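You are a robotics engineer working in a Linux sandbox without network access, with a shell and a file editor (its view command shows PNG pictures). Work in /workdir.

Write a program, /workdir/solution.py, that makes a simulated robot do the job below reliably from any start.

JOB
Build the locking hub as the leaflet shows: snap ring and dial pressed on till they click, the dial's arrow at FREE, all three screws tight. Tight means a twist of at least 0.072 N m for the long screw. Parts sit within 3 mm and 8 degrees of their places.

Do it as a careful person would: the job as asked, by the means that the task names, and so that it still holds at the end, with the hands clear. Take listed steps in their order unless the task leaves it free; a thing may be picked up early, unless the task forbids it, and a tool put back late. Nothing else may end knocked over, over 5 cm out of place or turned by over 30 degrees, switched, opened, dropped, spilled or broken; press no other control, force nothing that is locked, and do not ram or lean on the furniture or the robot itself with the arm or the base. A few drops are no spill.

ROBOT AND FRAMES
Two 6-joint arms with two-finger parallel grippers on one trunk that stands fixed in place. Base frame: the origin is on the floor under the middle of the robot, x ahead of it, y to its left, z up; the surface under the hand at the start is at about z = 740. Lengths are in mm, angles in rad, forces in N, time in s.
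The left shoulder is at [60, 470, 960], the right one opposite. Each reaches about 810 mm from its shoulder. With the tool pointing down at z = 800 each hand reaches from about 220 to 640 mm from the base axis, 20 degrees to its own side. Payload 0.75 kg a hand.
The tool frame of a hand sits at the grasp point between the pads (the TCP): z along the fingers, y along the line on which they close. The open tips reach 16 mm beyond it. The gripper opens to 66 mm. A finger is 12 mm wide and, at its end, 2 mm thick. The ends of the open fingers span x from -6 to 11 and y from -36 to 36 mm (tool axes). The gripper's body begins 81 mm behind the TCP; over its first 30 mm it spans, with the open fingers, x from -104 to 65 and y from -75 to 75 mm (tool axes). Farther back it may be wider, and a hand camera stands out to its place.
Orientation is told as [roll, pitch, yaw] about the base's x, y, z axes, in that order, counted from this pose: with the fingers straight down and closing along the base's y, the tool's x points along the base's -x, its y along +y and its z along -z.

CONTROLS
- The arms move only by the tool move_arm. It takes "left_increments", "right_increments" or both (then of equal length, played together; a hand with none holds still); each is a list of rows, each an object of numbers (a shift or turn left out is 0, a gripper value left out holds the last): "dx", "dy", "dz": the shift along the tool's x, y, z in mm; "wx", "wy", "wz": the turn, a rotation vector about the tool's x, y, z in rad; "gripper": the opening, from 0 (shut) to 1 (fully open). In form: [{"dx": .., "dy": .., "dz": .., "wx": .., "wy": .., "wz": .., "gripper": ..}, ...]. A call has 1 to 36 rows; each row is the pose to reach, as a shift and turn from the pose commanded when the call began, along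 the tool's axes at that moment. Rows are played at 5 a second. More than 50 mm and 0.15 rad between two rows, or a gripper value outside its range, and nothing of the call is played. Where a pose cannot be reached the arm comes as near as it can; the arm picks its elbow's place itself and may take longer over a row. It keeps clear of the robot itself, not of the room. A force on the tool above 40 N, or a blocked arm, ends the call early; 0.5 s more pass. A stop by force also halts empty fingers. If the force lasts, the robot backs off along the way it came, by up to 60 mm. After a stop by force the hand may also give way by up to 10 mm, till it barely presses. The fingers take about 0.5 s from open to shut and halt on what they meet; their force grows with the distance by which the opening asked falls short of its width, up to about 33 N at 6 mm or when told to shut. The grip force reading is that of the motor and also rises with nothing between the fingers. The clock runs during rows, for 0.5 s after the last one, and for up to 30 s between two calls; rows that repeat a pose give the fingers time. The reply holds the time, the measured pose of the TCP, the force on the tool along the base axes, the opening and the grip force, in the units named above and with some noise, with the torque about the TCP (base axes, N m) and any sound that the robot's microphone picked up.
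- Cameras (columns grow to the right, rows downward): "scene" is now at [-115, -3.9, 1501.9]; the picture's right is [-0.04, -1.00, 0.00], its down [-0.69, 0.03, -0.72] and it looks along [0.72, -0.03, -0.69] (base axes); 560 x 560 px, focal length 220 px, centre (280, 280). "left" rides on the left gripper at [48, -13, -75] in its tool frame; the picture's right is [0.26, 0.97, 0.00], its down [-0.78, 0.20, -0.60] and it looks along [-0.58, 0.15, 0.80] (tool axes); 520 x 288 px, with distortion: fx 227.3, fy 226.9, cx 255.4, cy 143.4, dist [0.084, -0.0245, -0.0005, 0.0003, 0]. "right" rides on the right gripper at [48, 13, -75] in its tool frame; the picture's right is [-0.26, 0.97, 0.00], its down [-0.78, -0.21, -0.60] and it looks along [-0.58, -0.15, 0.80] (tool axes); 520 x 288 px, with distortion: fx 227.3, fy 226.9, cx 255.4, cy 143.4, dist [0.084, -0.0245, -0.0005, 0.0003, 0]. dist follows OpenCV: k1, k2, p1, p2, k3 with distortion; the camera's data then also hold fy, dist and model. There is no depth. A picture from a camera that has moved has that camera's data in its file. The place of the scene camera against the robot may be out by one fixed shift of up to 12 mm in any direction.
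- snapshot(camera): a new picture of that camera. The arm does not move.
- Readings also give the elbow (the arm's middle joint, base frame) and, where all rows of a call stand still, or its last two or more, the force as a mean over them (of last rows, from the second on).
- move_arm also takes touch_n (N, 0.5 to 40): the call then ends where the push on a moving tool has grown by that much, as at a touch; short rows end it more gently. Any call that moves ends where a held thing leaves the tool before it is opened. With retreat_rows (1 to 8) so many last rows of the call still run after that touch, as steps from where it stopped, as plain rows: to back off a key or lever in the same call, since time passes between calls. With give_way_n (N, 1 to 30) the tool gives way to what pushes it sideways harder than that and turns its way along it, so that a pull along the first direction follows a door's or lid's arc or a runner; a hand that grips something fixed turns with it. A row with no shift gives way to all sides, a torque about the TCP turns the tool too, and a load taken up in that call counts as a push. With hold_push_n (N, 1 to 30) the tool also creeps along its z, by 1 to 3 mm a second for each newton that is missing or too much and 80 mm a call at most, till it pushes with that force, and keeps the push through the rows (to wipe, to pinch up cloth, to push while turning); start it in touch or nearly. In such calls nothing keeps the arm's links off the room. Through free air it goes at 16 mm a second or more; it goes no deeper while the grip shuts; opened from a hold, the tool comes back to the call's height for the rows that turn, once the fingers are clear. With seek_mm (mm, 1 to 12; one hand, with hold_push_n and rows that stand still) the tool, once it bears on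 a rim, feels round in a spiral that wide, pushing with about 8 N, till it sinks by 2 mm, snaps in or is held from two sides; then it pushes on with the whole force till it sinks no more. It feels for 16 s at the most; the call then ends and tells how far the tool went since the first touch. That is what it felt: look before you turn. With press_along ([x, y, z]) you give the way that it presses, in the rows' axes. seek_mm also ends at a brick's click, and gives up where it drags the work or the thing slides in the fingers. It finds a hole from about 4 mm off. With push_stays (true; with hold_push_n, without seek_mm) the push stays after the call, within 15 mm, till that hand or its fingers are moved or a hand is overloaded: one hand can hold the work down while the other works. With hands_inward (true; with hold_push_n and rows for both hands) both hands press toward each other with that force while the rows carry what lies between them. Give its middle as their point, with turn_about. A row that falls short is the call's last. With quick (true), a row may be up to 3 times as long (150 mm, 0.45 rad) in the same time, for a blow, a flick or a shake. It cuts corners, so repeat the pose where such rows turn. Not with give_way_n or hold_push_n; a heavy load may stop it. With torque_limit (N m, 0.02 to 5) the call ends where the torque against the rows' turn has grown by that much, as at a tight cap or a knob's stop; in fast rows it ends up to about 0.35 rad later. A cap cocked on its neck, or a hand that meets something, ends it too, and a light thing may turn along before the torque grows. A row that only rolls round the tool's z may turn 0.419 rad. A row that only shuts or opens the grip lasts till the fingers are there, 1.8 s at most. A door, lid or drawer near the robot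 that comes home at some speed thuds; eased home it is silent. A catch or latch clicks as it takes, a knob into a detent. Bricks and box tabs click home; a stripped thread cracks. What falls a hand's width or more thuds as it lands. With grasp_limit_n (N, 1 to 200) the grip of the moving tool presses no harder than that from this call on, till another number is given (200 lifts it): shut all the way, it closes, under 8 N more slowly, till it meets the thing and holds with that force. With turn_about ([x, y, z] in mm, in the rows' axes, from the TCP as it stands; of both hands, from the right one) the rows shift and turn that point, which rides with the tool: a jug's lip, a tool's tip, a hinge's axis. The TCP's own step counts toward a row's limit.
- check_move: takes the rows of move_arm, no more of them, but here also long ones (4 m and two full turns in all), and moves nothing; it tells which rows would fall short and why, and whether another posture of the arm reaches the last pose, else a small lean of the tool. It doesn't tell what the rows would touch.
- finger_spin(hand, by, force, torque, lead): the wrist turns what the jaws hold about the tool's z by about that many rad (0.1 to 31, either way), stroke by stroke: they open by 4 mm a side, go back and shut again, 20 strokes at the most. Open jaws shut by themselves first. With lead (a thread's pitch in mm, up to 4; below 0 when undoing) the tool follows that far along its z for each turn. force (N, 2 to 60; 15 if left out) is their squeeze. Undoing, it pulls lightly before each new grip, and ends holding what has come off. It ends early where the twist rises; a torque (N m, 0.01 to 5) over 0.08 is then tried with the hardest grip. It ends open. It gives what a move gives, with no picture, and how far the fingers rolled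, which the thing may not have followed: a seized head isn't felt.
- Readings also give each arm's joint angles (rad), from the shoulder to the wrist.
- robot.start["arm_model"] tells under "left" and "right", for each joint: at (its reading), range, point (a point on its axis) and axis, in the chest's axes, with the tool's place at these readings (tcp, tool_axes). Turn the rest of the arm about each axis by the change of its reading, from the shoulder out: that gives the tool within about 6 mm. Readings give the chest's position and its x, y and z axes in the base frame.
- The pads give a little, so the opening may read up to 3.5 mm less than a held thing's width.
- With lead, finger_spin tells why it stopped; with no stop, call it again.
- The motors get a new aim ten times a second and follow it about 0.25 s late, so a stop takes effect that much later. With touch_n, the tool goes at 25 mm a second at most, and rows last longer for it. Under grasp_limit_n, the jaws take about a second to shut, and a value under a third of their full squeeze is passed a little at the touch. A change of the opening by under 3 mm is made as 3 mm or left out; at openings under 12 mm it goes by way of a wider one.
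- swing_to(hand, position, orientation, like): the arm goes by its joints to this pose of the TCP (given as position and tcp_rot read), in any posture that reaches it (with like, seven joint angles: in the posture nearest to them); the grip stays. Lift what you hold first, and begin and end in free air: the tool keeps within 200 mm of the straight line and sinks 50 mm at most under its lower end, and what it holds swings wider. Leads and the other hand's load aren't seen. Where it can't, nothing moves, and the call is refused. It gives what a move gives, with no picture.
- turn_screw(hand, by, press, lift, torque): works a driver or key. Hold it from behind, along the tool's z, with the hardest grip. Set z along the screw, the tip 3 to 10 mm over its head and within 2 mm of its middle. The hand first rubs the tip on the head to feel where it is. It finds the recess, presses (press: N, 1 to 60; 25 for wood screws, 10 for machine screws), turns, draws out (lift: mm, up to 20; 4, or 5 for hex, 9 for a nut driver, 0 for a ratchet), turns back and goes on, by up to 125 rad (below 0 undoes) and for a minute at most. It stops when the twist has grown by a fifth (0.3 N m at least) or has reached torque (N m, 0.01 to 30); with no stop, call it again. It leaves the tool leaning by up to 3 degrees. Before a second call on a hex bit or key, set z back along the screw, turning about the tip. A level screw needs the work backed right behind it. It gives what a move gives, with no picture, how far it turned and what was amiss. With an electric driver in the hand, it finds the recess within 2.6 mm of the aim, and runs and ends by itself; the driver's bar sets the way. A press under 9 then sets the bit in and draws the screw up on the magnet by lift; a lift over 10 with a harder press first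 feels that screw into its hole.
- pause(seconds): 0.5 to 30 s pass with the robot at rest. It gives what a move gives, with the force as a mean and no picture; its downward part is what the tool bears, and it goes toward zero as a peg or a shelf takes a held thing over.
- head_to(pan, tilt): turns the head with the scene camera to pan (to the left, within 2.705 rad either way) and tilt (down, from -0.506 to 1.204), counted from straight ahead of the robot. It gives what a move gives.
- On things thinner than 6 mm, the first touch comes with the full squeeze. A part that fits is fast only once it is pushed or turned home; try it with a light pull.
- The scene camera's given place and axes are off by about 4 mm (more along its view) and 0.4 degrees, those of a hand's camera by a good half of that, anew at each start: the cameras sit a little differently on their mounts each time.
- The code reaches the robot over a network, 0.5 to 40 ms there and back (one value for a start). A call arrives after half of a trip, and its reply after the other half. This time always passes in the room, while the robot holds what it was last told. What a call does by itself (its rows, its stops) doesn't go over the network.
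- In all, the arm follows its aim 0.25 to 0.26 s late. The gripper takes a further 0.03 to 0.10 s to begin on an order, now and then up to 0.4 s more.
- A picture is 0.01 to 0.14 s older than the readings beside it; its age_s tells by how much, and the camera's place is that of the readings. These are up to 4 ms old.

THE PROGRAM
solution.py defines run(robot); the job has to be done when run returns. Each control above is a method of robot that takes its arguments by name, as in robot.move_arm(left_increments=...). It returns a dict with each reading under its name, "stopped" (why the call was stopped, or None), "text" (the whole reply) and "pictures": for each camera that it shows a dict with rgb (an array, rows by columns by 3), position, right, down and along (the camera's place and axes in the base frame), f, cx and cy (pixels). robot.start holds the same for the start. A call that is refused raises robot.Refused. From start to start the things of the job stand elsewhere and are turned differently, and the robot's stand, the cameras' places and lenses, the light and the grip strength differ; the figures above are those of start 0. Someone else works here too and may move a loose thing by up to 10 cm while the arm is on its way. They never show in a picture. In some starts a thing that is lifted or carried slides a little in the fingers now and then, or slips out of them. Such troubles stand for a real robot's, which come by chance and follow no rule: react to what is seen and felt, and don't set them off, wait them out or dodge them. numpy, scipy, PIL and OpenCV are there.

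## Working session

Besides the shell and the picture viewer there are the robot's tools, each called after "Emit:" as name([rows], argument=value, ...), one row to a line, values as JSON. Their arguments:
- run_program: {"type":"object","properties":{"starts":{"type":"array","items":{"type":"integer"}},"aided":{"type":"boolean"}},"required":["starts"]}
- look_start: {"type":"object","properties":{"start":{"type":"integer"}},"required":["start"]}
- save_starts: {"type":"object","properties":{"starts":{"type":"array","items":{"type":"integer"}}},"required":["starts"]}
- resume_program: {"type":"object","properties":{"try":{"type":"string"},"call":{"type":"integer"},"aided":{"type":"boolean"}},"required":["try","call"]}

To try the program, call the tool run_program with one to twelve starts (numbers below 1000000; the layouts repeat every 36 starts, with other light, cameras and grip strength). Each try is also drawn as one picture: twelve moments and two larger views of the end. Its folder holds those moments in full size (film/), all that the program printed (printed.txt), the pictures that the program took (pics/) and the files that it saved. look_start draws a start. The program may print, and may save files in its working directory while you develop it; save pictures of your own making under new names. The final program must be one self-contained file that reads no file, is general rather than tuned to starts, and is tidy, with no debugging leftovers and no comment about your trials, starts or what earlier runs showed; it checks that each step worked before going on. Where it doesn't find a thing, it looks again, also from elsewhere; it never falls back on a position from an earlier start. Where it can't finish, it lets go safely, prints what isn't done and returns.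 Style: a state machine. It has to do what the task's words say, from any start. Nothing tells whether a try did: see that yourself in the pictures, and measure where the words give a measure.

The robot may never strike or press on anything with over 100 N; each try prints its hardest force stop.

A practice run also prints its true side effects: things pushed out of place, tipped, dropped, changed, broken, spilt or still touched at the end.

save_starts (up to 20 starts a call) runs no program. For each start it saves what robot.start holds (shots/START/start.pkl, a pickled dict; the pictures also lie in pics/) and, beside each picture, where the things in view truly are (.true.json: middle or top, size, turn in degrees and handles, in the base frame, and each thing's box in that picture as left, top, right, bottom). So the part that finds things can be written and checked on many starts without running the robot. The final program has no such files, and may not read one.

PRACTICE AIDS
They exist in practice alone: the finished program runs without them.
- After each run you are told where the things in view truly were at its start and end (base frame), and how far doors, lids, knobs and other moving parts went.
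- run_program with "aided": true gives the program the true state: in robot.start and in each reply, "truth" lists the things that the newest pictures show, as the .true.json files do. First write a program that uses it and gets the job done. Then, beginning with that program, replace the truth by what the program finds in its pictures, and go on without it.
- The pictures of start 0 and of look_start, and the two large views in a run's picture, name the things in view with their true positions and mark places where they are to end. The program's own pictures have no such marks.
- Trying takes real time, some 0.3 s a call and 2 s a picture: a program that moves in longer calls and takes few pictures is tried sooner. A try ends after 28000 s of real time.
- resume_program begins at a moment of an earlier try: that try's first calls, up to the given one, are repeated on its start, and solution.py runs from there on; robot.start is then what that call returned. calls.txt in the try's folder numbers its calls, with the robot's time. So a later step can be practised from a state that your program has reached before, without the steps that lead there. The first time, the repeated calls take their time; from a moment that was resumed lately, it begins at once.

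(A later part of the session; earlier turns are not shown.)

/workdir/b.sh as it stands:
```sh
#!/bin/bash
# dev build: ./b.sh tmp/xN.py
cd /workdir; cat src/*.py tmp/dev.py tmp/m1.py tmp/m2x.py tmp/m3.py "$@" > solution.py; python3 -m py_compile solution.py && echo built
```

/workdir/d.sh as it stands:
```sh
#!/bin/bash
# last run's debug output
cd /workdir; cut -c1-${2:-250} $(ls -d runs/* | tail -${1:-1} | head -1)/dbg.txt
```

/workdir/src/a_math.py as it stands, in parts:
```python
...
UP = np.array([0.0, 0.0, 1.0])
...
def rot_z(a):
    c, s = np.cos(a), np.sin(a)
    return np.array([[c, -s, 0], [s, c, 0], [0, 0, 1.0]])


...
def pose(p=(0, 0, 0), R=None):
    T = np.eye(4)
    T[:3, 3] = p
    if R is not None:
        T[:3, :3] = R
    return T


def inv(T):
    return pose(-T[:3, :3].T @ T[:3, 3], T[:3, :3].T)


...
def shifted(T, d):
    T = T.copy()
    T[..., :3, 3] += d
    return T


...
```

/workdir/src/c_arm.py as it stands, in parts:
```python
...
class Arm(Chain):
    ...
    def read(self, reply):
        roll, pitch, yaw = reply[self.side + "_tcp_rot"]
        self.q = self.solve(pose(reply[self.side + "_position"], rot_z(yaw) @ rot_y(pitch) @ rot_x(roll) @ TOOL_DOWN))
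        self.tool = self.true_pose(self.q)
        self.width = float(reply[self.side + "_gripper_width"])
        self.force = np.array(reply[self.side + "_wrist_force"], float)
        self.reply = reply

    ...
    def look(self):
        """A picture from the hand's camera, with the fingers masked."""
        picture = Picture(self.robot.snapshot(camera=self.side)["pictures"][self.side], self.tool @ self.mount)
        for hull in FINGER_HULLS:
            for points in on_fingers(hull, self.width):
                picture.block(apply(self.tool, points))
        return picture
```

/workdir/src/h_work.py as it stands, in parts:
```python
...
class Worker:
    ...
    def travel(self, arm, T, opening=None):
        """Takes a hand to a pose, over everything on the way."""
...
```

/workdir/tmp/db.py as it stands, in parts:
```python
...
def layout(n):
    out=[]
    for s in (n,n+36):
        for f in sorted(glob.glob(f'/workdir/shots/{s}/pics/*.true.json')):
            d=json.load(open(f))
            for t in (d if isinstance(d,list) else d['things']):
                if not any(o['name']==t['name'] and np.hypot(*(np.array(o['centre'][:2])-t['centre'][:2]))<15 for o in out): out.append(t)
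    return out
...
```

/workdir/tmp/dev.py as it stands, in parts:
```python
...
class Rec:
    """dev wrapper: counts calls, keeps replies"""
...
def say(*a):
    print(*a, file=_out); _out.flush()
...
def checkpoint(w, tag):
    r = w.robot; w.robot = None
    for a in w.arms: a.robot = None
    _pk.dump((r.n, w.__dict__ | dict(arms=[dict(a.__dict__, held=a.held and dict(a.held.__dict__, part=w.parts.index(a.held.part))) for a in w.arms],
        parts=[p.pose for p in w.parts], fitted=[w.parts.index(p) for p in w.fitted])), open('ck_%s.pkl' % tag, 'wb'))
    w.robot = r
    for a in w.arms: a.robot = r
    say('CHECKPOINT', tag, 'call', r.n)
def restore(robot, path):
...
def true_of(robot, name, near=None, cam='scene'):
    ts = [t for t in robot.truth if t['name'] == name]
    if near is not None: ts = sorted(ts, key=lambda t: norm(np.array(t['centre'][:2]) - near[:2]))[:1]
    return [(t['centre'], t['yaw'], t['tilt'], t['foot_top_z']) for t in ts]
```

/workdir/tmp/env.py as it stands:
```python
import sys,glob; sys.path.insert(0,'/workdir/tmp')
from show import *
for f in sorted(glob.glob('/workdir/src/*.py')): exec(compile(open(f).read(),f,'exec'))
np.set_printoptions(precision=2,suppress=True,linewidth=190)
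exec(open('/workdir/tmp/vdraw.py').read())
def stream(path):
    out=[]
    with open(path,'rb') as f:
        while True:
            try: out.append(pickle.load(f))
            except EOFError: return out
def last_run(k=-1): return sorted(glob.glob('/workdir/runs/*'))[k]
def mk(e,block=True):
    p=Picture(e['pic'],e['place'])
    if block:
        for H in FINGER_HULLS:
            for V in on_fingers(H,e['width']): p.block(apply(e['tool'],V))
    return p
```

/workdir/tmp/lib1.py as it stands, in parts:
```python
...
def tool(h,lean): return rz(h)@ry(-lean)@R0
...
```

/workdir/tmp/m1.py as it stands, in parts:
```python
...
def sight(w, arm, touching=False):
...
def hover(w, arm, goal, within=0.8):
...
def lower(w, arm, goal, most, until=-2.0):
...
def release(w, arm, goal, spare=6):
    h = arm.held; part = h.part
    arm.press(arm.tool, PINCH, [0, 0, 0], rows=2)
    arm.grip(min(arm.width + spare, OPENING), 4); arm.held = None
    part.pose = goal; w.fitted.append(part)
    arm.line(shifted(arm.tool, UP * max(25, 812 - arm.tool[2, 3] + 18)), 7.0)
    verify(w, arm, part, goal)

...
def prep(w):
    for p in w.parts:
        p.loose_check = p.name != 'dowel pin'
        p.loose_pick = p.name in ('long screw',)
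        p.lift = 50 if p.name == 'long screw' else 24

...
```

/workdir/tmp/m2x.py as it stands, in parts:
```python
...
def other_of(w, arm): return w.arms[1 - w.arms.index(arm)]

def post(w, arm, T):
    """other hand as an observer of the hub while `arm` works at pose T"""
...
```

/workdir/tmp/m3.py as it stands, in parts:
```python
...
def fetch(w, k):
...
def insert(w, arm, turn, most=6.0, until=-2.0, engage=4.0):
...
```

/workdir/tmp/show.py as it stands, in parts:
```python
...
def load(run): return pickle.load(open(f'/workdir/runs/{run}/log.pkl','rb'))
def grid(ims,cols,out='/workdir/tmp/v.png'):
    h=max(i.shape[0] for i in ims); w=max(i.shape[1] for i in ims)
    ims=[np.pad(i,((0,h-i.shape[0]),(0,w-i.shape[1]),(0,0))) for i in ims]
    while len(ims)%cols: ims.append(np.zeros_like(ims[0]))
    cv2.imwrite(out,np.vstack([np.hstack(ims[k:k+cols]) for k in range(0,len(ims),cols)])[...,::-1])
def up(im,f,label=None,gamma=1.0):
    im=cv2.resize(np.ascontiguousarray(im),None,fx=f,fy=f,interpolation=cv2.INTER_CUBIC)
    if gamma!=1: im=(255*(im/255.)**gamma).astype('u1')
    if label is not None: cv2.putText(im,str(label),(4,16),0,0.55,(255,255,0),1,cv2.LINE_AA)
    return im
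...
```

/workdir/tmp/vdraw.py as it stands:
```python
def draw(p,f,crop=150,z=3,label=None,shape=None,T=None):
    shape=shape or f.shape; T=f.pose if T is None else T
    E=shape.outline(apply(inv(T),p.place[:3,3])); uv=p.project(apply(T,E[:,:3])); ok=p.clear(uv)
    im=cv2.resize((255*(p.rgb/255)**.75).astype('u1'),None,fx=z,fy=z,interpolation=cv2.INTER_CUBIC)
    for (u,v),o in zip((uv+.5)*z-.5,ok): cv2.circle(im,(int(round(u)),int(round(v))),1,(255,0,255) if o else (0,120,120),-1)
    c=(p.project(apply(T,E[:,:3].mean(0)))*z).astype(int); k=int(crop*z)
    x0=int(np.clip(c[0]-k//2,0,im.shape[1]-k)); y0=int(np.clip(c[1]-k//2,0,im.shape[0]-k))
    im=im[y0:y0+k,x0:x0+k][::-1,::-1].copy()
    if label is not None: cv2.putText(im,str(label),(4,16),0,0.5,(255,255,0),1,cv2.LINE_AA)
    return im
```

```bash
cd /workdir && ls runs/028_start9 runs/028_start9/film | head -40; ./d.sh 2 230; ls pics | head -30; python3 -c "
import sys; sys.path.insert(0,'tmp')
from db import *
for t in layout(9): print({k:v for k,v in t.items() if k not in ('box',)})
"
```

```text
runs/028_start9:
calls.txt
ck_h6.pkl
ck_h7.pkl
ck_i6.pkl
ck_i7.pkl
ck_p6.pkl
ck_p7.pkl
dbg.txt
film
film.png
fits.pkl
moves.pkl
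pics
pics.pkl
printed.txt
solution.py

runs/028_start9/film:
00_261s.png
01_275s.png
02_290s.png
03_323s.png
04_342s.png
05_364s.png
06_383s.png
07_404s.png
08_426s.png
09_477s.png
10_503s.png
11_528s.png
PLAN hub body right moves 1 2.11 [60.    0.6   0.    2.11] 0.0
pick hub body pic 0 score 0.75 [10.14  0.43  2.64  0.12  0.26 -0.36] at [ 460.68 -180.96  742.64] truth [([451.0, -184.0, 757.0], -75.0, 0, [740.0, 774.0])]
   second pic 1 score 0.71 [-1.07 -0.21 -0.18  0.09  0.24  0.3 ] at [ 459.7  -181.44  742.46]
  miss [-0.13 -0.46  0.54]
  width 14.8 force 27.8 moved [0.4  0.14 0.31 0.03 0.11 0.05]
  hand pic 2 score 0.68 seen 175 w 14.8 moved [ 0.2 -0.6  0.6  0.2 -0.4 -0.8] at [ 458.2 -183.1  763.6] tilt 0.5 yaw 13.7 truth [([449.0, -186.0, 777.0], -75.0, 0, [760.0, 794.0])]
CHECKPOINT h6 call 361
  post left [ 78.98  -0.4    0.75 260.  ]
  base right pic 3 score 0.92 seen 36 [ 0.8  1.3  1.1  0.  -0.   0. ]
  base left pic 4 score 0.33 seen 264 [ 1.6  1.  -0.3 -0.1  0.   0. ]
  hand score 0.36 seen 350 w 14.8 moved [ 0.  -0.   0.   0.1 -0.  -0.4] rel [-2.2 -3.1 34.3] tilt 0.9 yaw -0.7 truth [([542.0, 32.0, 820.0], -89.0, 1, [802.0, 837.0])]
  hover 3 [0.15 0.17 8.38]
    push 0 lat [-2.08 -1.68] z 15.1 rot [-0.5  0.2 -0.2] F [-14.   0.  -2.] w 14.8 
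    push 0 lat [ 0.47 -0.84] z 12.0 rot [-0.2 -0.2  0.2] F [-15.   1.   3.] w 15.2 
    push 0 lat [ 1.12 -0.4 ] z 11.3 rot [-0.1 -0.1  0.2] F [-13.   0.   5.] w 15.2 
    push 3 lat [1.43 0.24] z 10.6 rot [ 0.  -0.2 -0. ] F [-2.  1.  3.] w 15.2 
  base right pic 5 score 0.84 seen 45 [ 0.1  0.  -0.   0.1  0.1 -0. ]
  base left pic 6 score 0.43 seen 205 [-1.  -1.5  0.7  0.  -0.1 -0. ]
  hand score 0.40 seen 336 w 15.2 moved [-1.5 -3.6  2.5 -0.8 -1.  -1.6] rel [ 0.  -1.1 14.2] tilt 1.5 yaw -1.6 truth [([546.0, 36.0, 799.0], -89.0, 2, [780.0, 818.0])]
  engaged? [ 0.03 -1.13 14.23 -0.78 -1.3  -1.59]
  hover 0 [0.38 0.31 4.86]
    push 0 lat [1.05 0.03] z 17.8 rot [ 0.5 -0.2 -0.1] F [ 1. -0.  1.] w 14.8 
    push 3 lat [0.31 0.14] z 16.8 rot [-0.  -0.6  0.6] F [-7.  0.  3.] w 14.8 
    push 0 lat [0.85 0.23] z 16.9 rot [-0.2 -0.5  0.5] F [-13.   1.   3.] w 14.8 
    push 3 lat [1.53 0.42] z 16.7 rot [ 0.1 -0.4  0.6] F [0. 1. 3.] w 14.8 
  base right pic 7 score 0.85 seen 36 [-0.2  0.3  0.1 -0.   0.   0. ]
  base left pic 8 score 0.41 seen 212 [-1.2 -1.6  0.6  0.  -0.1 -0. ]
  hand score 0.43 seen 327 w 14.8 moved [ 0.9  0.2  0.2 -0.3 -1.1  0.2] rel [ 1.9  1.3 16.8] tilt 1.4 yaw 0.7 truth [([547.0, 39.0, 802.0], -87.0, 1, [784.0, 820.0])]
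  engaged? [ 1.89  1.26 16.76 -0.09 -1.4   0.74]
  hover 3 [ 1.78 -0.24  7.27]
    push 0 lat [ 3.59 -0.16] z 22.4 rot [ 0.5 -0.2 -0. ] F [ 3. -0. -1.] w 15.2 
    push 3 lat [ 0.78 -0.58] z 17.6 rot [-0.   0.  -0.1] F [ 3.  0. -1.] w 14.8 
    push 0 lat [ 2.38 -1.06] z 17.2 rot [ 0.2 -0.6  0.1] F [ 1. -0.  3.] w 14.8 
    push 3 lat [ 2.22 -1.24] z 16.9 rot [-0.  -0.7  0.5] F [-2.  1.  4.] w 14.8 
  base right pic 9 score 0.87 seen 36 [-0.1 -0.1  0.2  0.   0.1 -0. ]
  base left pic 10 score 0.40 seen 211 [-0.9 -1.9  0.7  0.  -0.1 -0. ]
  hand score 0.41 seen 329 w 14.8 moved [-0.1 -1.1  0.9 -0.4 -0.6  1.6] rel [ 2.2  0.1 17.7] tilt 1.4 yaw 2.1 truth [([547.0, 38.0, 802.0], -87.0, 1, [785.0, 820.0])]
  engaged? [ 2.22  0.06 17.71 -0.52 -1.33  2.08]
  hover 3 [ 2.16 -0.04  9.34]
    push 0 lat [ 0.82 -0.5 ] z 22.2 rot [ 0.3 -0.2 -0. ] F [ 2. -0. -1.] w 14.8 
    push 3 lat [-2.69 -1.77] z 16.3 rot [-0.5  0.4  0.1] F [-7.  0.  1.] w 15.2 
    push 0 lat [-0.57 -2.19] z 16.1 rot [-0.   0.2 -0.3] F [-16.   1.   5.] w 15.2 
    push 3 lat [-1.28 -1.57] z 12.0 rot [ 0.   0.4 -0.5] F [ 2. -0.  0.] w 15.2 
    push 0 lat [-1.55 -1.74] z 8.4 rot [-0.1  0.2 -0.1] F [-11.   0.   1.] w 15.2 
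  base right pic 11 score 0.87 seen 43 [-0.6 -0.1  0.4  0.   0.  -0. ]
  base left pic 12 score 0.34 seen 206 [ 0.2  0.6 -0.5 -0.1  0.   0. ]
  hand score 0.42 seen 317 w 15.2 moved [-1.4 -2.4  1.9  0.1 -0.3  0.8] rel [-0.7 -4.8 10. ] tilt 0.0 yaw 0.8 truth [([546.0, 35.0, 793.0], -89.0, 1, [774.0, 811.0])]
  engaged? [-0.68 -4.77  9.98 -0.04 -0.02  0.77]
    push 0 lat [ 1.82 -2.25] z 21.3 rot [ 0.3 -0.6  0.1] F [-14.  -0.   1.] w 14.8 
    push 3 lat [ 0.45 -1.59] z 21.1 rot [-0.1 -0.  -0.2] F [-14.   0.  -0.] w 14.8 
CHECKPOINT i6 call 437
  base left pic 13 score 0.29 seen 264 [ 0.5  0.9 -0.5 -0.1  0.1  0. ]
  base right pic 14 score 0.37 seen 121 [-0.3  0.6  0.3  0.1  0.1 -0. ]
  after score 0.27 rel [-2.5 -0.8 10.  -1.2 -1.8 -1.8] truth [([543.0, 39.0, 797.0], -89.0, 13, [770.0, 824.0])]
CHECKPOINT p6 call 443
PLAN clutch ring right moves 1 1.83 [210.     0.66   0.     1.83] 3.141592653589793
pick clutch ring pic 15 score 0.41 [-8.57 -6.8   1.13  0.03 -0.02  0.6 ] at [ 415.87 -304.78  741.13] truth [([405.0, -306.0, 747.0], 58.0, 0, [740.0, 754.0])]
   second pic 16 score 0.35 [ 1.95  0.06  0.87 -0.11 -0.06 -0.77] at [ 414.18 -303.82  742.01]
  miss [ 0.33  0.23 -0.48]
  width 58.1 force 27.8 moved [-0.31  0.1   0.11  0.03 -0.01  0.18]
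  hand pic 17 score 0.46 seen 75 w 58.1 moved [-0.3 -0.2  0.8 -0.7  0.8 -0.2] at [ 414.9 -303.9  767.9] tilt 1.2 yaw 147.2 truth [([406.0, -306.0, 772.0], 58.0, 0, [765.0, 779.0])]
CHECKPOINT h7 call 454
  post left [ 81.69  -0.8    0.75 235.  ]
  base right pic 18 score 0.19 seen 108 [-0.3 -0.1 -0.2  0.   0.  -0. ]
  base left pic 19 score 0.36 seen 278 [ 1.   3.4  0.8 -0.1 -0.2 -0.2]
  hand score 0.38 seen 124 w 58.1 moved [ 0.5 -0.1  1.   0.2 -0.6 -2.5] rel [-5.1  3.1 42.2] tilt 1.3 yaw 178.1 truth [([539.0, 37.0, 817.0], 91.0, 1, [809.0, 825.0])]
  hover 3 [0.56 0.07 9.14]
    push 0 lat [-1.31  0.32] z 36.2 rot [-0.   0.1  0.1] F [-11.  -0.  -0.] w 58.1 
    push 0 lat [ 0.24 -0.08] z 34.5 rot [0.1 0.1 0. ] F [-2.  1.  3.] w 58.1 
    push 3 lat [1.48 0.1 ] z 34.0 rot [ 0.6  0.  -0.3] F [-0.  1.  4.] w 58.1 
  base right pic 20 score 0.65 seen 103 [ 0.9 -0.3 -0.1  0.2  0.2  0.1]
  base left pic 21 score 0.74 seen 170 [-0.6 -0.8  1.1 -0.  -0.  -0.2]
  hand score 0.52 seen 115 w 58.1 moved [-0.2  0.  -0.  -0.6  1.1  0.1] rel [-0.2  1.4 33.9] tilt 1.7 yaw 179.7 truth [([544.0, 35.0, 810.0], 93.0, 2, [802.0, 819.0])]
  engaged? [ 0.17 -1.43  7.89 -1.08  1.26 -0.29]
  hover 3 [0.77 0.99 7.73]
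    push 0 lat [1.2  0.19] z 37.5 rot [ 0.5 -0.1  0. ] F [-14.  -0.  -1.] w 58.1 
    push 0 lat [ 2.02 -0.53] z 35.2 rot [ 0.4  0.  -0.1] F [-14.  -0.   0.] w 58.1 
    push 3 lat [ 2.18 -0.76] z 34.7 rot [ 0.1 -0.1  0.1] F [-13.  -0.   3.] w 58.1 
  base right pic 22 score 0.54 seen 119 [ 0.1 -0.4  0.1  0.2  0.1  0.1]
  base left pic 23 score 0.73 seen 172 [-0.9 -0.5  1.6 -0.  -0.1 -0.1]
  hand score 0.43 seen 115 w 58.1 moved [ 0.2  0.2  0.   0.6 -0.7 -0.2] rel [ 2.8  1.  34.6] tilt 0.9 yaw 180.0 truth [([547.0, 35.0, 811.0], 94.0, 0, [804.0, 818.0])]
  engaged? [-2.76 -0.97  8.61  0.5  -0.71 -0.04]
  hover 0 [ 0.56 -0.05  5.42]
    push 0 lat [0.04 0.36] z 35.5 rot [ 0.2 -0.3  0.2] F [-5. -1. -1.] w 58.1 
    push 0 lat [-0.86 -0.57] z 34.6 rot [-0.1 -0.1 -0.1] F [-13.  -1.   3.] w 58.1 
    push 3 lat [-0.16 -0.28] z 34.2 rot [ 0.1 -0.  -0.3] F [-13.  -0.   4.] w 58.1 
  base right pic 24 score 0.65 seen 96 [ 0.5 -0.4  0.3  0.2  0.2  0.1]
  base left pic 25 score 0.73 seen 171 [-0.8 -0.6  2.   0.  -0.1 -0.2]
  hand score 0.51 seen 118 w 58.1 moved [ 0.1  0.3  0.2 -0.1  0.9  1.5] rel [-0.5 -0.5 34.3] tilt 1.0 yaw -178.8 truth [([544.0, 34.0, 811.0], 94.0, 2, [802.0, 819.0])]
  engaged? [ 0.46  0.53  8.27 -0.15  1.02  1.22]
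  hover 3 [ 2.   -2.1   8.18]
    push 0 lat [ 0.45 -2.69] z 37.9 rot [ 0.1 -0.2 -0.3] F [ 4. -0.  0.] w 58.1 
    push 0 lat [ 0.28 -2.76] z 34.9 rot [ 0.2 -0.4 -0.2] F [5. 0. 2.] w 58.1 
    push 0 lat [ 0.87 -2.59] z 34.8 rot [ 0.4 -0.5 -0.1] F [2. 0. 4.] w 58.1 
    push 3 lat [-0.14 -2.62] z 34.6 rot [-0.3 -0.6  0.3] F [-7. -1.  4.] w 58.1 
  base right pic 26 score 0.62 seen 95 [ 0.5 -0.5  0.   0.2  0.1  0.1]
  base left pic 27 score 0.73 seen 172 [-0.6 -0.5  2.6  0.  -0.1 -0.2]
  hand score 0.50 seen 111 w 58.1 moved [ 0.4  0.3  0.   0.8 -1.2  0.3] rel [ 1.5 -2.1 34.9] tilt 1.2 yaw -179.5 truth [([546.0, 33.0, 811.0], 93.0, 0, [804.0, 818.0])]
  engaged? [-1.46  2.13  8.86  1.04 -0.64  0.5 ]
    push 0 lat [-2.44 -0.04] z 36.7 rot [-0.6  0.1  0.3] F [16.  1. -5.] w 58.1 
    push 0 lat [-0.95  0.41] z 35.2 rot [ 0.1 -0.2  0.2] F [ 4.  0. -0.] w 58.1 
    push 3 lat [-1.3   0.36] z 34.6 rot [ 0.1 -0.2  0.2] F [-1.  1.  2.] w 58.1 
CHECKPOINT i7 call 525
  base left pic 28 score 0.34 seen 407 [-1.2  2.1 -0.1 -0.  -0.  -0.2]
  base right pic 29 score 0.62 seen 289 [ 1.2 -0.8  0.3  0.3  0.2  0.2]
  after score 0.51 rel [ -0.4  -0.8  30.8  -0.1   2.5 178.1] truth [([545.0, 34.0, 803.0], 91.0, 0, [796.0, 810.0])]
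CHECKPOINT p7 call 531
{'name': 'dowel pin', 'centre': [529.0, 403.0, 753.0], 'size': [8.0, 8.0, 26.0], 'yaw': 177.0, 'tilt': 0, 'foot_top_z': [740.0, 766.0]}
{'name': 'dowel pin', 'centre': [682.0, 215.0, 753.0], 'size': [8.0, 8.0, 26.0], 'yaw': 69.0, 'tilt': 0, 'foot_top_z': [740.0, 766.0]}
{'name': 'bronze thrust washer', 'centre': [436.0, 285.0, 766.0], 'size': [38.0, 38.0, 4.0], 'yaw': -92.0, 'tilt': 0, 'foot_top_z': [764.0, 768.0]}
{'name': 'drive gear', 'centre': [412.0, 28.0, 750.0], 'size': [38.0, 37.0, 20.0], 'yaw': -52.0, 'tilt': 0, 'foot_top_z': [740.0, 760.0]}
{'name': 'return spring', 'centre': [472.0, 133.0, 753.0], 'size': [49.0, 49.0, 26.0], 'yaw': 32.0, 'tilt': 0, 'foot_top_z': [740.0, 766.0]}
{'name': 'hub body', 'centre': [451.0, -184.0, 757.0], 'size': [90.0, 90.0, 34.0], 'yaw': -75.0, 'tilt': 0, 'foot_top_z': [740.0, 774.0]}
{'name': 'clutch ring', 'centre': [405.0, -306.0, 747.0], 'size': [67.0, 59.0, 14.0], 'yaw': 58.0, 'tilt': 0, 'foot_top_z': [740.0, 754.0]}
{'name': 'nylon cam', 'centre': [590.0, -383.0, 753.0], 'size': [54.0, 54.0, 26.0], 'yaw': 74.0, 'tilt': 0, 'foot_top_z': [740.0, 766.0]}
{'name': 'hub cover', 'centre': [661.0, -126.0, 750.0], 'size': [90.0, 90.0, 20.0], 'yaw': 86.0, 'tilt': 0, 'foot_top_z': [740.0, 760.0]}
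{'name': 'snap ring', 'centre': [429.0, 216.0, 767.0], 'size': [28.0, 28.0, 6.0], 'yaw': -92.0, 'tilt': 0, 'foot_top_z': [764.0, 770.0]}
{'name': 'long screw', 'centre': [597.0, 320.0, 784.0], 'size': [9.0, 9.0, 64.0], 'yaw': -85.0, 'tilt': 0, 'foot_top_z': [752.0, 816.0]}
{'name': 'long screw', 'centre': [601.0, 280.0, 784.0], 'size': [9.0, 9.0, 64.0], 'yaw': -85.0, 'tilt': 0, 'foot_top_z': [752.0, 816.0]}
{'name': 'long screw', 'centre': [604.0, 240.0, 784.0], 'size': [9.0, 9.0, 64.0], 'yaw': -85.0, 'tilt': 0, 'foot_top_z': [752.0, 816.0]}
{'name': 'hub dial', 'centre': [519.0, -293.0, 752.0], 'size': [53.0, 53.0, 25.0], 'yaw': -135.0, 'tilt': 0, 'foot_top_z': [740.0, 765.0]}
{'name': 'gear board', 'centre': [470.0, 274.0, 753.0], 'size': [200.0, 150.0, 27.0], 'yaw': -92.0, 'tilt': 0, 'foot_top_z': [740.0, 767.0]}
{'name': 'long screw holder', 'centre': [601.0, 280.0, 766.0], 'size': [140.0, 60.0, 52.0], 'yaw': -85.0, 'tilt': 0, 'foot_top_z': [740.0, 792.0]}
```

View /workdir/start0/pics/000_scene.png

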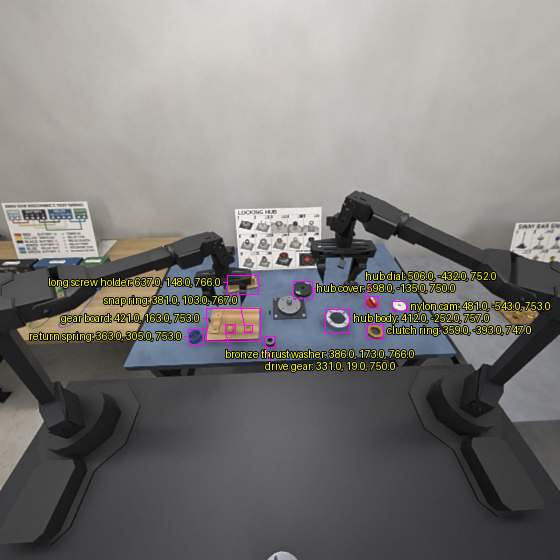

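```bash
cd /workdir && cat > tmp/x12.py <<'EOF'
def run(robot):
    robot=Rec(robot); w=restore(robot,'/workdir/runs/028_start9/ck_p7.pkl'); prep(w)
    k=8; part=w.parts[k]
    arm, turn = fetch(w, k); h=arm.held
    checkpoint(w,'h8')
    home = part.home @ pose(R=rot_z(turn))
    T = shifted(w.base @ home, UP * 14) @ inv(h.pose)
    w.travel(arm, T); post(w, arm, T)
    base = sight(w, arm)
    goal=base@home
    for it in range(2):
        hover(w, arm, goal); arm.look(); other_of(w,arm).look()
        t=true_of(robot,part.name)[0]; say('truth',t)
        est=arm.tool@h.pose
        goal=pose([*(est[:2,3]+np.array([545,34.5])-t[0][:2]),goal[2,3]],goal[:3,:3])
    hover(w, arm, goal)
    lower(w, arm, goal, 6.0, -14)
    sight(w, arm)
    release(w, arm, goal)
    checkpoint(w,'p8')
    arm, turn = fetch(w, 9)
    checkpoint(w,'h9')
EOF
./b.sh tmp/x12.py
```

```text
built
```

Emit:
resume_program(try="028_start9", call=531, aided=true)

```text
start 9: the program ran to its end; ended at 805 s after 110 calls; force stops 9, the hardest at 40 N; side effects: hub cover on the floor; picture: runs/030_start9/film.png
truly, at the start (base frame, mm): dowel pin middle [529.0, 403.0, 753.0], turned 177.0 degrees; dowel pin middle [682.0, 215.0, 753.0], turned 69.0 degrees; bronze thrust washer middle [436.0, 285.0, 766.0], turned -92.0 degrees; drive gear middle [412.0, 28.0, 750.0], turned -52.0 degrees; return spring middle [472.0, 133.0, 753.0], turned 32.0 degrees; hub body middle [451.0, -184.0, 757.0], turned -75.0 degrees; clutch ring middle [405.0, -306.0, 747.0], turned 58.0 degrees; nylon cam middle [590.0, -383.0, 753.0], turned 74.0 degrees; hub cover middle [661.0, -126.0, 750.0], turned 86.0 degrees; snap ring middle [429.0, 216.0, 767.0], turned -92.0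 degrees; long screw middle [597.0, 320.0, 784.0], turned -85.0 degrees; long screw middle [601.0, 280.0, 784.0], turned -85.0 degrees; long screw middle [604.0, 240.0, 784.0], turned -85.0 degrees; hub dial middle [519.0, -293.0, 752.0], turned -135.0 degrees; gear board middle [470.0, 274.0, 753.0], turned -92.0 degrees; long screw holder middle [601.0, 280.0, 766.0], turned -85.0 degrees
truly, at the end (base frame, mm): hub body middle [373.0, -175.0, 757.0], turned -76.0 degrees; clutch ring middle [405.0, -306.0, 747.0], turned 58.0 degrees; nylon cam middle [594.0, -384.0, 753.0], turned 75.0 degrees; hub cover middle [391.0, 224.0, 48.0], turned 0.0 degrees; hub dial middle [519.0, -293.0, 752.0], turned -135.0 degrees; gear board middle [469.0, 274.0, 753.0], turned -91.0 degrees; long screw holder middle [601.0, 280.0, 766.0], turned -85.0 degrees; stubby screwdriver middle [639.0, -283.0, 794.0], turned -83.0 degrees; screwdriver holder middle [637.0, -279.0, 760.0], turned -77.0 degrees
  [561] stopped: stopped in row 32 (right hand): the force on the tool passed its limit at 40 N (the readings are from after the stop); the commanded pose is now the measured one
  [563] stopped: stopped in row 10 (right hand): the force on the tool passed its limit at 40 N (the readings are from after the stop); the commanded pose is now the measured one
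  [564] stopped: stopped in row 36 (right hand): the force on the tool passed its limit at 40 N (the readings are from after the stop); the commanded pose is now the measured one
  [567] stopped: stopped in row 12 (right hand): the force on the tool passed its limit at 40 N (the readings are from after the stop); the commanded pose is now the measured one
  [568] stopped: stopped in row 31 (right hand): the force on the tool passed its limit at 40 N (the readings are from after the stop); the commanded pose is now the measured one
  [571] stopped: stopped in row 8 (right hand): the force on the tool passed its limit at 40 N (the readings are from after the stop); the commanded pose is now the measured one
  [574] stopped: stopped in row 4 (right hand): the force on the tool passed its limit at 40 N (the readings are from after the stop); the commanded pose is now the measured one
  [576] stopped: stopped in row 8 (right hand): the force on the tool passed its limit at 40 N (the readings are from after the stop); the commanded pose is now the measured one
  [585] stopped: stopped in row 19 (right hand): the force on the tool passed its limit at 40 N (the readings are from after the stop); the commanded pose is now the measured one
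  [640] stopped: stopped in row 4 (left hand): the held thing left the tool; the commanded pose is now the measured one
```

```bash
cd /workdir && ./d.sh 1 230; cat runs/030_start9/calls.txt | sed -n 525,545p | cut -c1-160
```

```text
PLAN nylon cam right moves 1 2.08 [300.     0.66   0.     2.08] 1.7453292519943295
pick nylon cam pic 0 score 0.04 [ -3.27 -12.77  -0.09  -0.    -0.    -0.  ] at [ 596.66 -371.63  739.91] truth [([590.0, -383.0, 753.0], 74.0, 0, [740.0, 766.0])]
   second pic 1 score 0.08 [ 0.41 -0.14  0.17  0.    0.01  0.  ] at [ 596.31 -371.39  740.08]
  miss [-0.39  0.69  2.01]
  width 0.0 force 21.8 moved [-1.68 -1.73 -1.84  0.51 -0.09 -0.2 ]
  hand pic 2 score 0.07 seen 73 w 0.0 moved [ 1.  -1.1  0.5 -1.7 -1.5 -0. ] at [ 597.7 -369.3  763.3] tilt 2.2 yaw 163.9 truth [([594.0, -384.0, 753.0], 75.0, 0, [740.0, 766.0])]
CHECKPOINT h8 call 549
  post left [ 79.92  -0.6    0.75 235.  ]
  base right pic 3 score 0.05 seen 48 [-0.1  0.5 -0.  -0.  -0.  -0. ]
  base left pic 4 score 0.37 seen 259 [ 1.7 -0.4  0.3 -0.  -0.2 -0.1]
  hand score 0.18 seen 146 w 0.0 moved [-0.6  1.3  2.4 -2.4 -1.7 -0. ] rel [-1.5 -5.  53.6] tilt 2.4 yaw 100.5 truth [([594.0, -384.0, 753.0], 75.0, 0, [740.0, 766.0])]
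  hover 1 [-0.1   0.82  4.96]
truth ([594.0, -384.0, 753.0], 75.0, 0, [740.0, 766.0])
  hover 3 [-304.96  -18.72   28.45]
truth ([594.0, -384.0, 753.0], 75.0, 0, [740.0, 766.0])
  hover 3 [-406.19  -30.42  -32.66]
  base right pic 9 score 0.49 seen 107 [ 0.8  1.6  0.8  0.1  0.1 -0. ]
  base left pic 10 score 0.39 seen 259 [-0.   0.1 -0.   0.  -0.1 -0.1]
  hand score 0.04 seen 68 w 0.0 moved [ 0.3 -0.5  0.5  0.3  0.2 -0. ] rel [-287.8  153.     6.4] tilt 1.8 yaw 101.1 truth [([594.0, -384.0, 753.0], 75.0, 0, [740.0, 766.0])]
  base left pic 11 score 0.39 seen 259 [-0.   0.3  0.1  0.  -0.1 -0.1]
  base right pic 12 score 0.42 seen 150 [ 0.4  0.5  0.4  0.1 -0.  -0.1]
  after score 0.24 rel [ -1.7  -0.3  44.9  -0.2  -0.5 100. ] truth [([594.0, -384.0, 753.0], 75.0, 0, [740.0, 766.0])]
CHECKPOINT p8 call 609
PLAN hub cover right moves 2 1.76 [220.     0.66   0.     2.11] (array([315.,   0.]), -120)
pick hub cover pic 13 score 0.82 [-7.22 -1.88 -1.66  0.09 -0.35 -0.32] at [ 668.34 -124.63  738.34] truth [([661.0, -126.0, 750.0], 86.0, 0, [740.0, 760.0])]
   second pic 14 score 0.81 [ 1.01  0.38  0.6   0.   -0.17 -0.08] at [ 667.31 -124.93  738.95]
  miss [-0.17 -0.76  0.43]
  width 36.5 force 27.8 moved [-1.03  0.69  0.35 -0.14 -0.23 -0.08]
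  hand pic 15 score 0.78 seen 173 w 36.5 moved [ 0.3  0.5 -0.  -0.2 -0.  -0.5] at [ 663.8 -126.6  754.1] tilt 1.3 yaw 175.0 truth [([658.0, -127.0, 765.0], 85.0, 1, [754.0, 776.0])]
  hand pic 16 score 0.81 seen 173 w 36.5 moved [-0.1  0.  -0.1  0.   0.  -0.1] at [317.3   0.  762.1] tilt 1.2 yaw -119.9 truth [([309.0, -2.0, 769.0], 150.0, 2, [757.0, 780.0])]
    push 0 lat [ 1.45 -1.82] z 37.2 rot [ 0.1 -0.1 -0.2] F [-6.  0.  6.] w 36.5 stops so far: 9, the hardest at 40 N
    push 3 lat [ 2.09 -2.07] z 37.1 rot [ 0.2 -0.3 -0.2] F [-3. -1.  5.] w 36.5 stops so far: 9, the hardest at 40 N
PLAN hub cover left moves 1 2.18 [310.     0.48   1.     2.18] 0.0
pick hub cover pic 17 score 0.85 [ 3.3   3.23 -0.45 -0.16  0.03  0.15] at [319.41  -3.56 739.55] truth [([310.0, -1.0, 750.0], 149.0, 0, [740.0, 760.0])]
   second pic 18 score 0.82 [ 0.04 -0.16  0.07 -0.14 -0.08 -0.07] at [319.25  -3.52 739.62]
  miss [ 0.01  0.15 -1.2 ]
  width 37.2 force 26.5 moved [-1.11 -0.73 -0.43  0.19 -0.46  1.  ]
  hand pic 19 score 0.07 seen 130 w 0.0 moved [ 0.2 -0.   0.8 -1.3 -1.4  2.3] at [319.2  -1.3 763. ] tilt 2.5 yaw -118.0 truth [([391.0, 224.0, 48.0], 0.0, 96, [-8.0, 105.0])]
CHECKPOINT h9 call 641
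525 518.2 s move_arm
526 519.1 s move_arm
527 520.8 s move_arm
528 522.1 s move_arm
529 523.8 s move_arm
530 523.8 s snapshot
531 523.9 s snapshot
532 528.3 s move_arm
533 533.5 s move_arm
534 533.5 s snapshot
535 534.4 s move_arm
536 534.4 s snapshot
537 535.3 s move_arm
538 536.0 s move_arm
539 536.8 s move_arm
540 537.5 s move_arm
541 540.0 s move_arm
542 547.7 s move_arm
543 549.0 s move_arm
544 549.7 s move_arm
545 550.4 s move_arm
```

View /workdir/runs/030_start9/film.png

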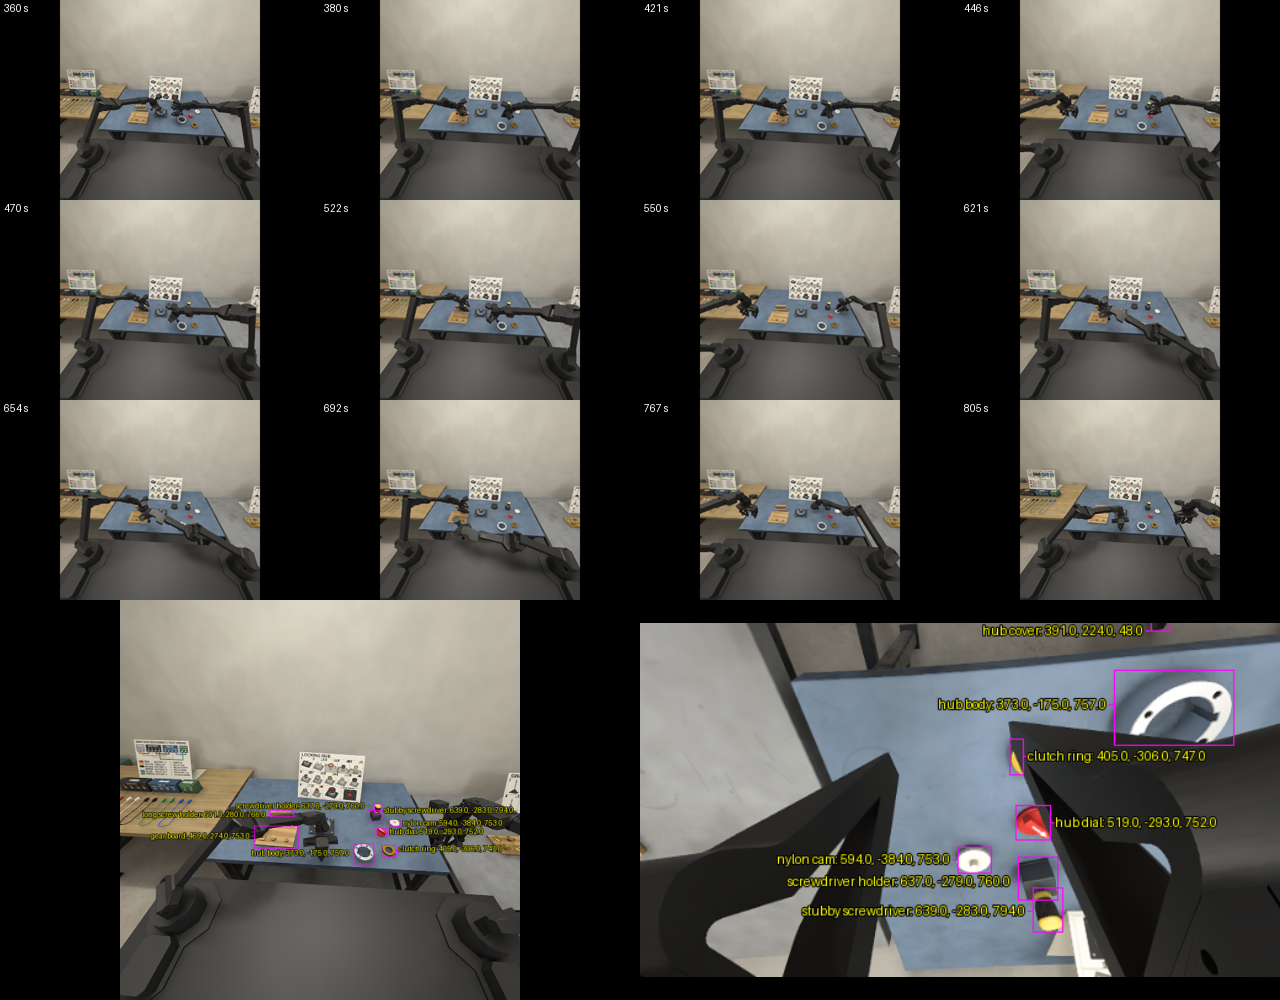

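```bash
cd /workdir
cat tmp/show.py; python3 tmp/fv.py 028_start9 4,6,14,19,21,29 170 -n
```

```text
import pickle,sys,cv2,numpy as np
def load(run): return pickle.load(open(f'/workdir/runs/{run}/log.pkl','rb'))
def grid(ims,cols,out='/workdir/tmp/v.png'):
    h=max(i.shape[0] for i in ims); w=max(i.shape[1] for i in ims)
    ims=[np.pad(i,((0,h-i.shape[0]),(0,w-i.shape[1]),(0,0))) for i in ims]
    while len(ims)%cols: ims.append(np.zeros_like(ims[0]))
    cv2.imwrite(out,np.vstack([np.hstack(ims[k:k+cols]) for k in range(0,len(ims),cols)])[...,::-1])
def up(im,f,label=None,gamma=1.0):
    im=cv2.resize(np.ascontiguousarray(im),None,fx=f,fy=f,interpolation=cv2.INTER_CUBIC)
    if gamma!=1: im=(255*(im/255.)**gamma).astype('u1')
    if label is not None: cv2.putText(im,str(label),(4,16),0,0.55,(255,255,0),1,cv2.LINE_AA)
    return im
if __name__=='__main__':
    L=[e for e in load(sys.argv[1]) if e['kind']=='pic']
    tags=sys.argv[2].split(',')
    ims=[up(e['pic']['rgb'][::-1,::-1][70:288,110:410],2.1,f"{i} {e['tag']}",0.75) for i,e in enumerate(L) if e['tag'] in tags]
    grid(ims,3)
```

View /workdir/tmp/v.png

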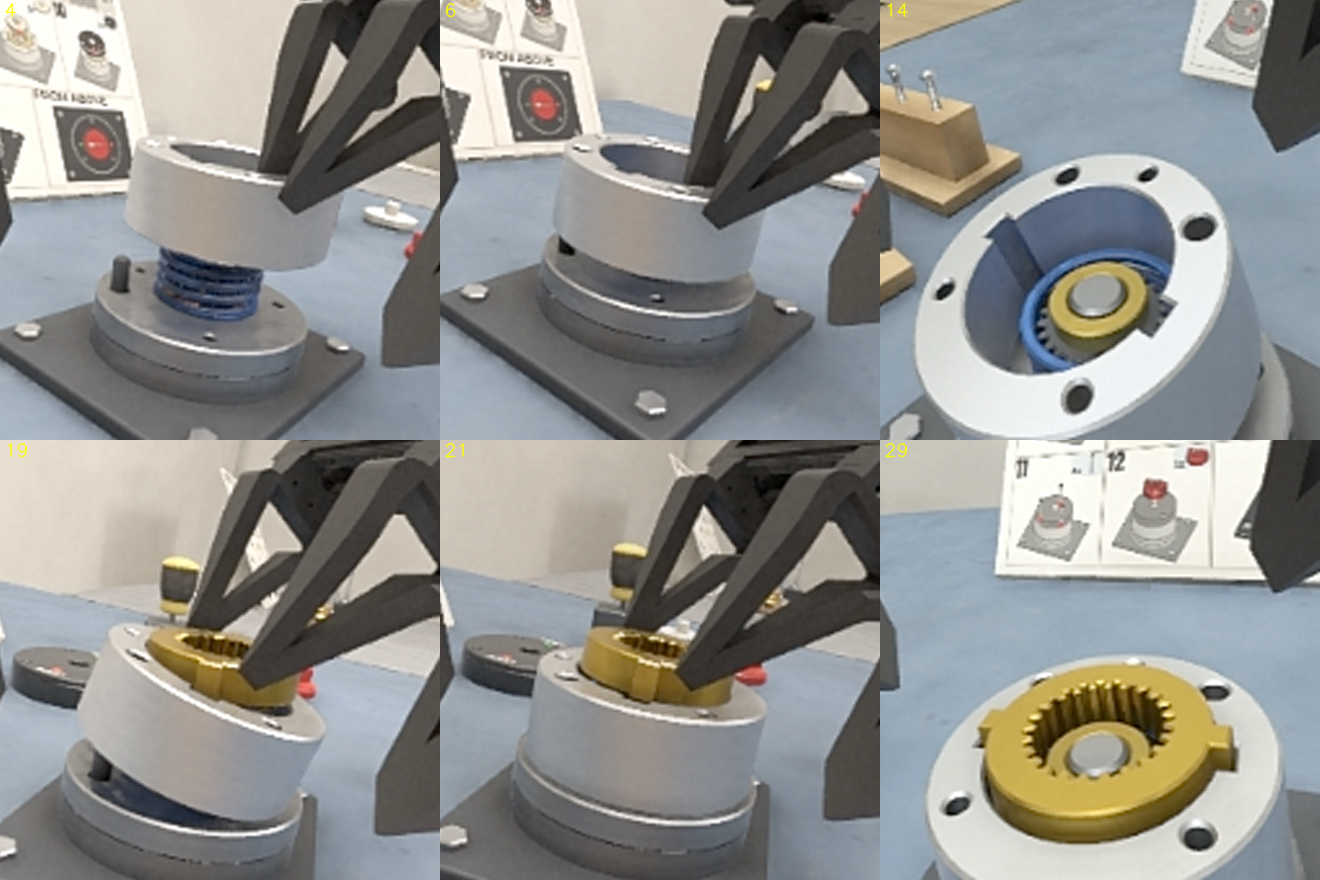

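```bash
cd /workdir && cat > tmp/v1.py <<'EOF'
exec(open('/workdir/tmp/env.py').read())
ims=[]
for s in list(range(0,12))+list(range(48,56)):
    st=pickle.load(open(f'/workdir/shots/{s}/start.pkl','rb'))
    ims.append(up(st['pictures']['scene']['rgb'][200:390,100:460],0.95,s))
grid(ims,4,'/workdir/tmp/v2.png')
EOF
python3 tmp/v1.py; python3 tmp/fv.py 030_start9 0,1,14,15,16,18 200 -n
```

```text
(no output)
```

View /workdir/tmp/v.png

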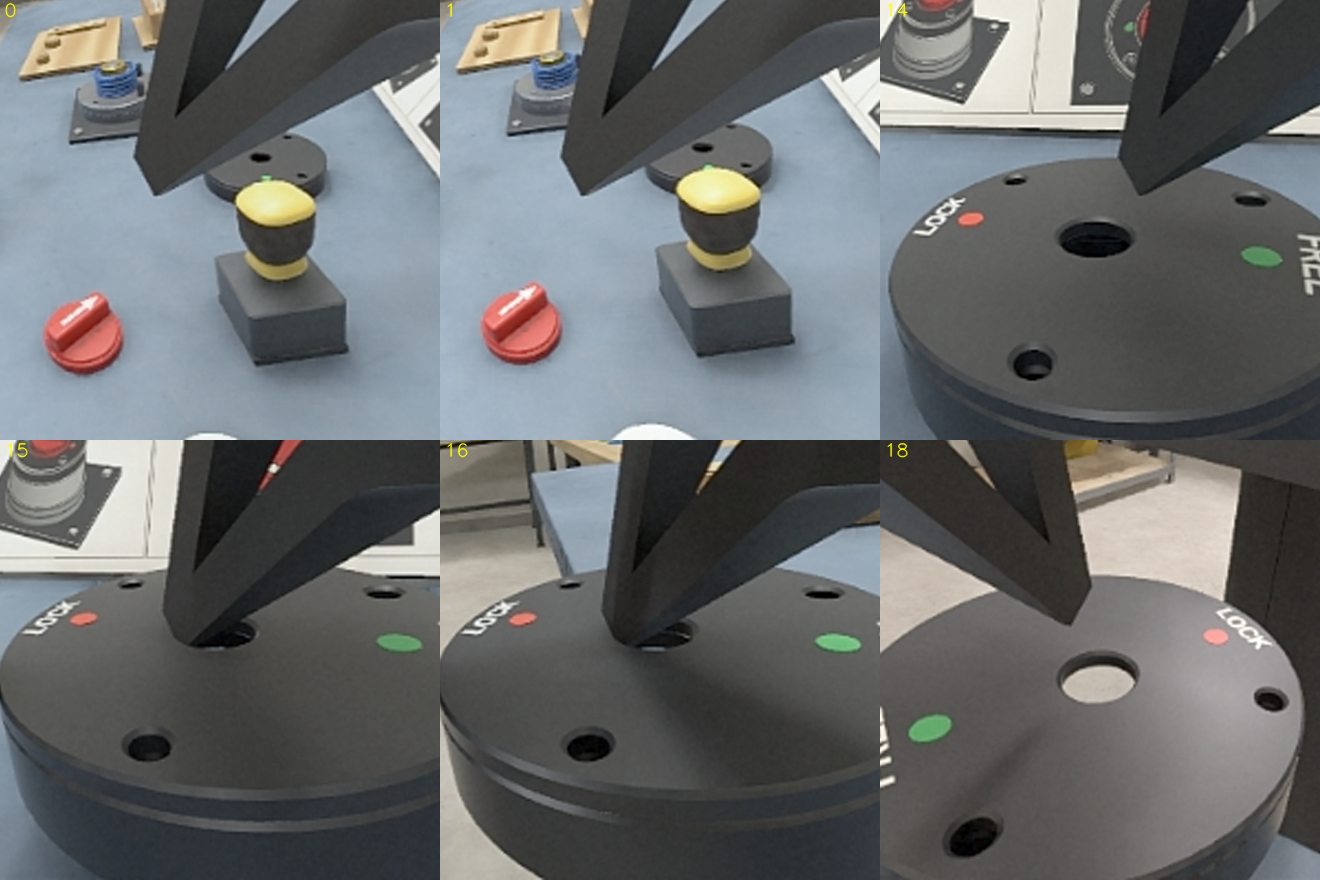

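View /workdir/tmp/v2.png

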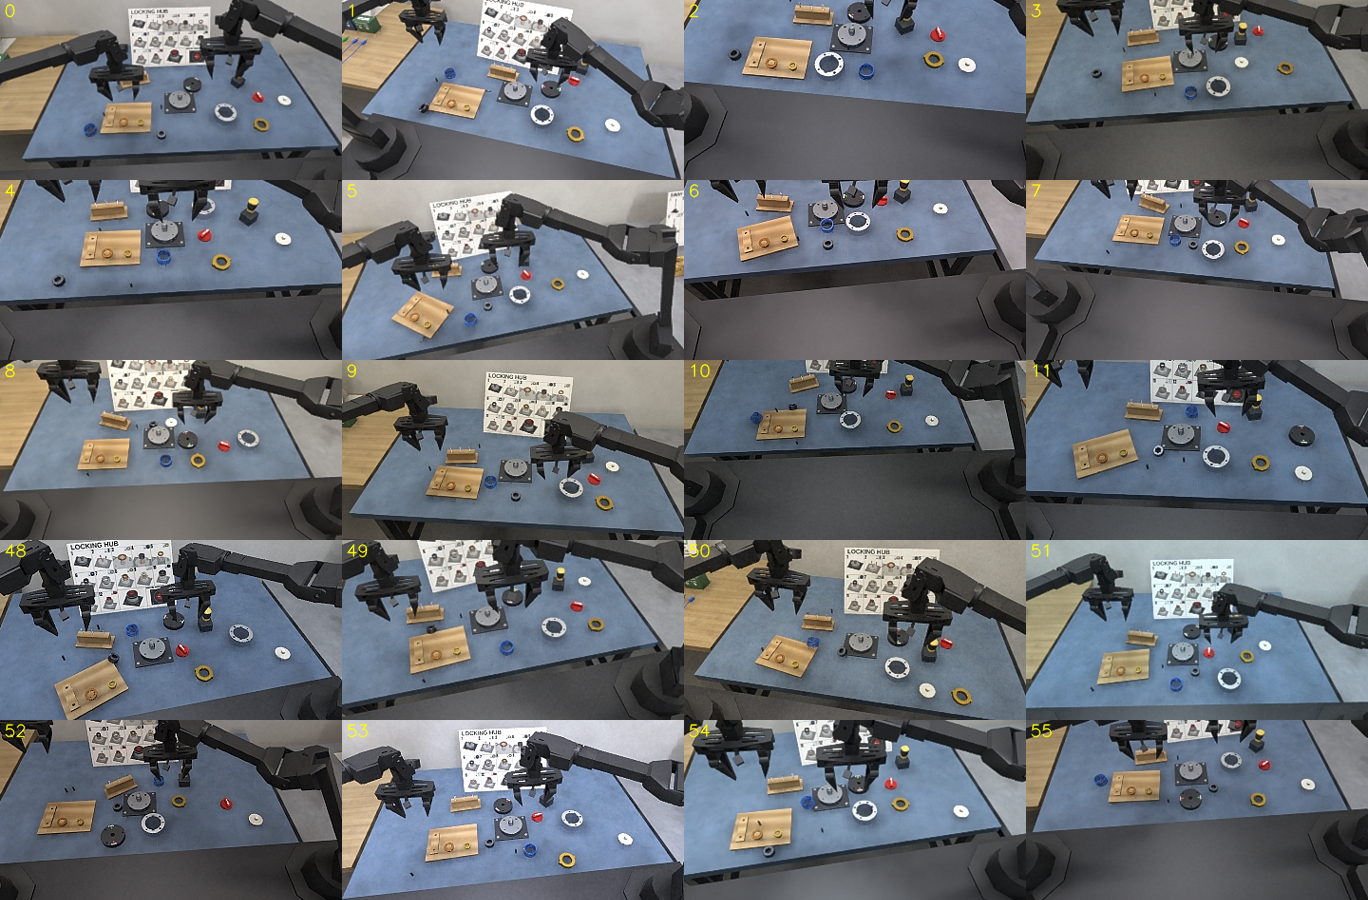

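```bash
cd /workdir && cat > tmp/v1.py <<'EOF'
exec(open('/workdir/tmp/env.py').read())
L=[e for e in load('007_start12') if e['kind']=='pic']
import collections
print(collections.Counter(e['tag'] for e in L)); print(L[5].keys())
by=collections.defaultdict(list)
for e in L: by[e['tag']].append(e)
ims=[]
for tag,name in (('cam','nylon cam'),('dial','hub dial'),('screw','long screw'),('gear','drive gear')):
    es=[e for e in L if tag in e['tag'] and 'board' not in e['tag'] and 'driver' not in e['tag']]
    for e in es[1:5]:
        im=e['pic']['rgb'][::-1,::-1]
        ims.append(up(im[120:260,170:340],2.0,e['tag'],0.75))
grid(ims,4)
EOF
python3 tmp/v1.py
```

```text
Counter({'base': 5, 'hub dial': 5, 'hub body': 5, 'nylon cam': 5, 'clutch ring': 5, 'hub cover': 5, 'stubby screwdriver': 5, 'drive gear': 5, 'snap ring': 5, 'bronze thrust washer': 5, 'long screw': 5, 'dowel pin': 5})
dict_keys(['kind', 'side', 'tag', 'pic', 'truth', 'q', 'meas', 'width'])
```

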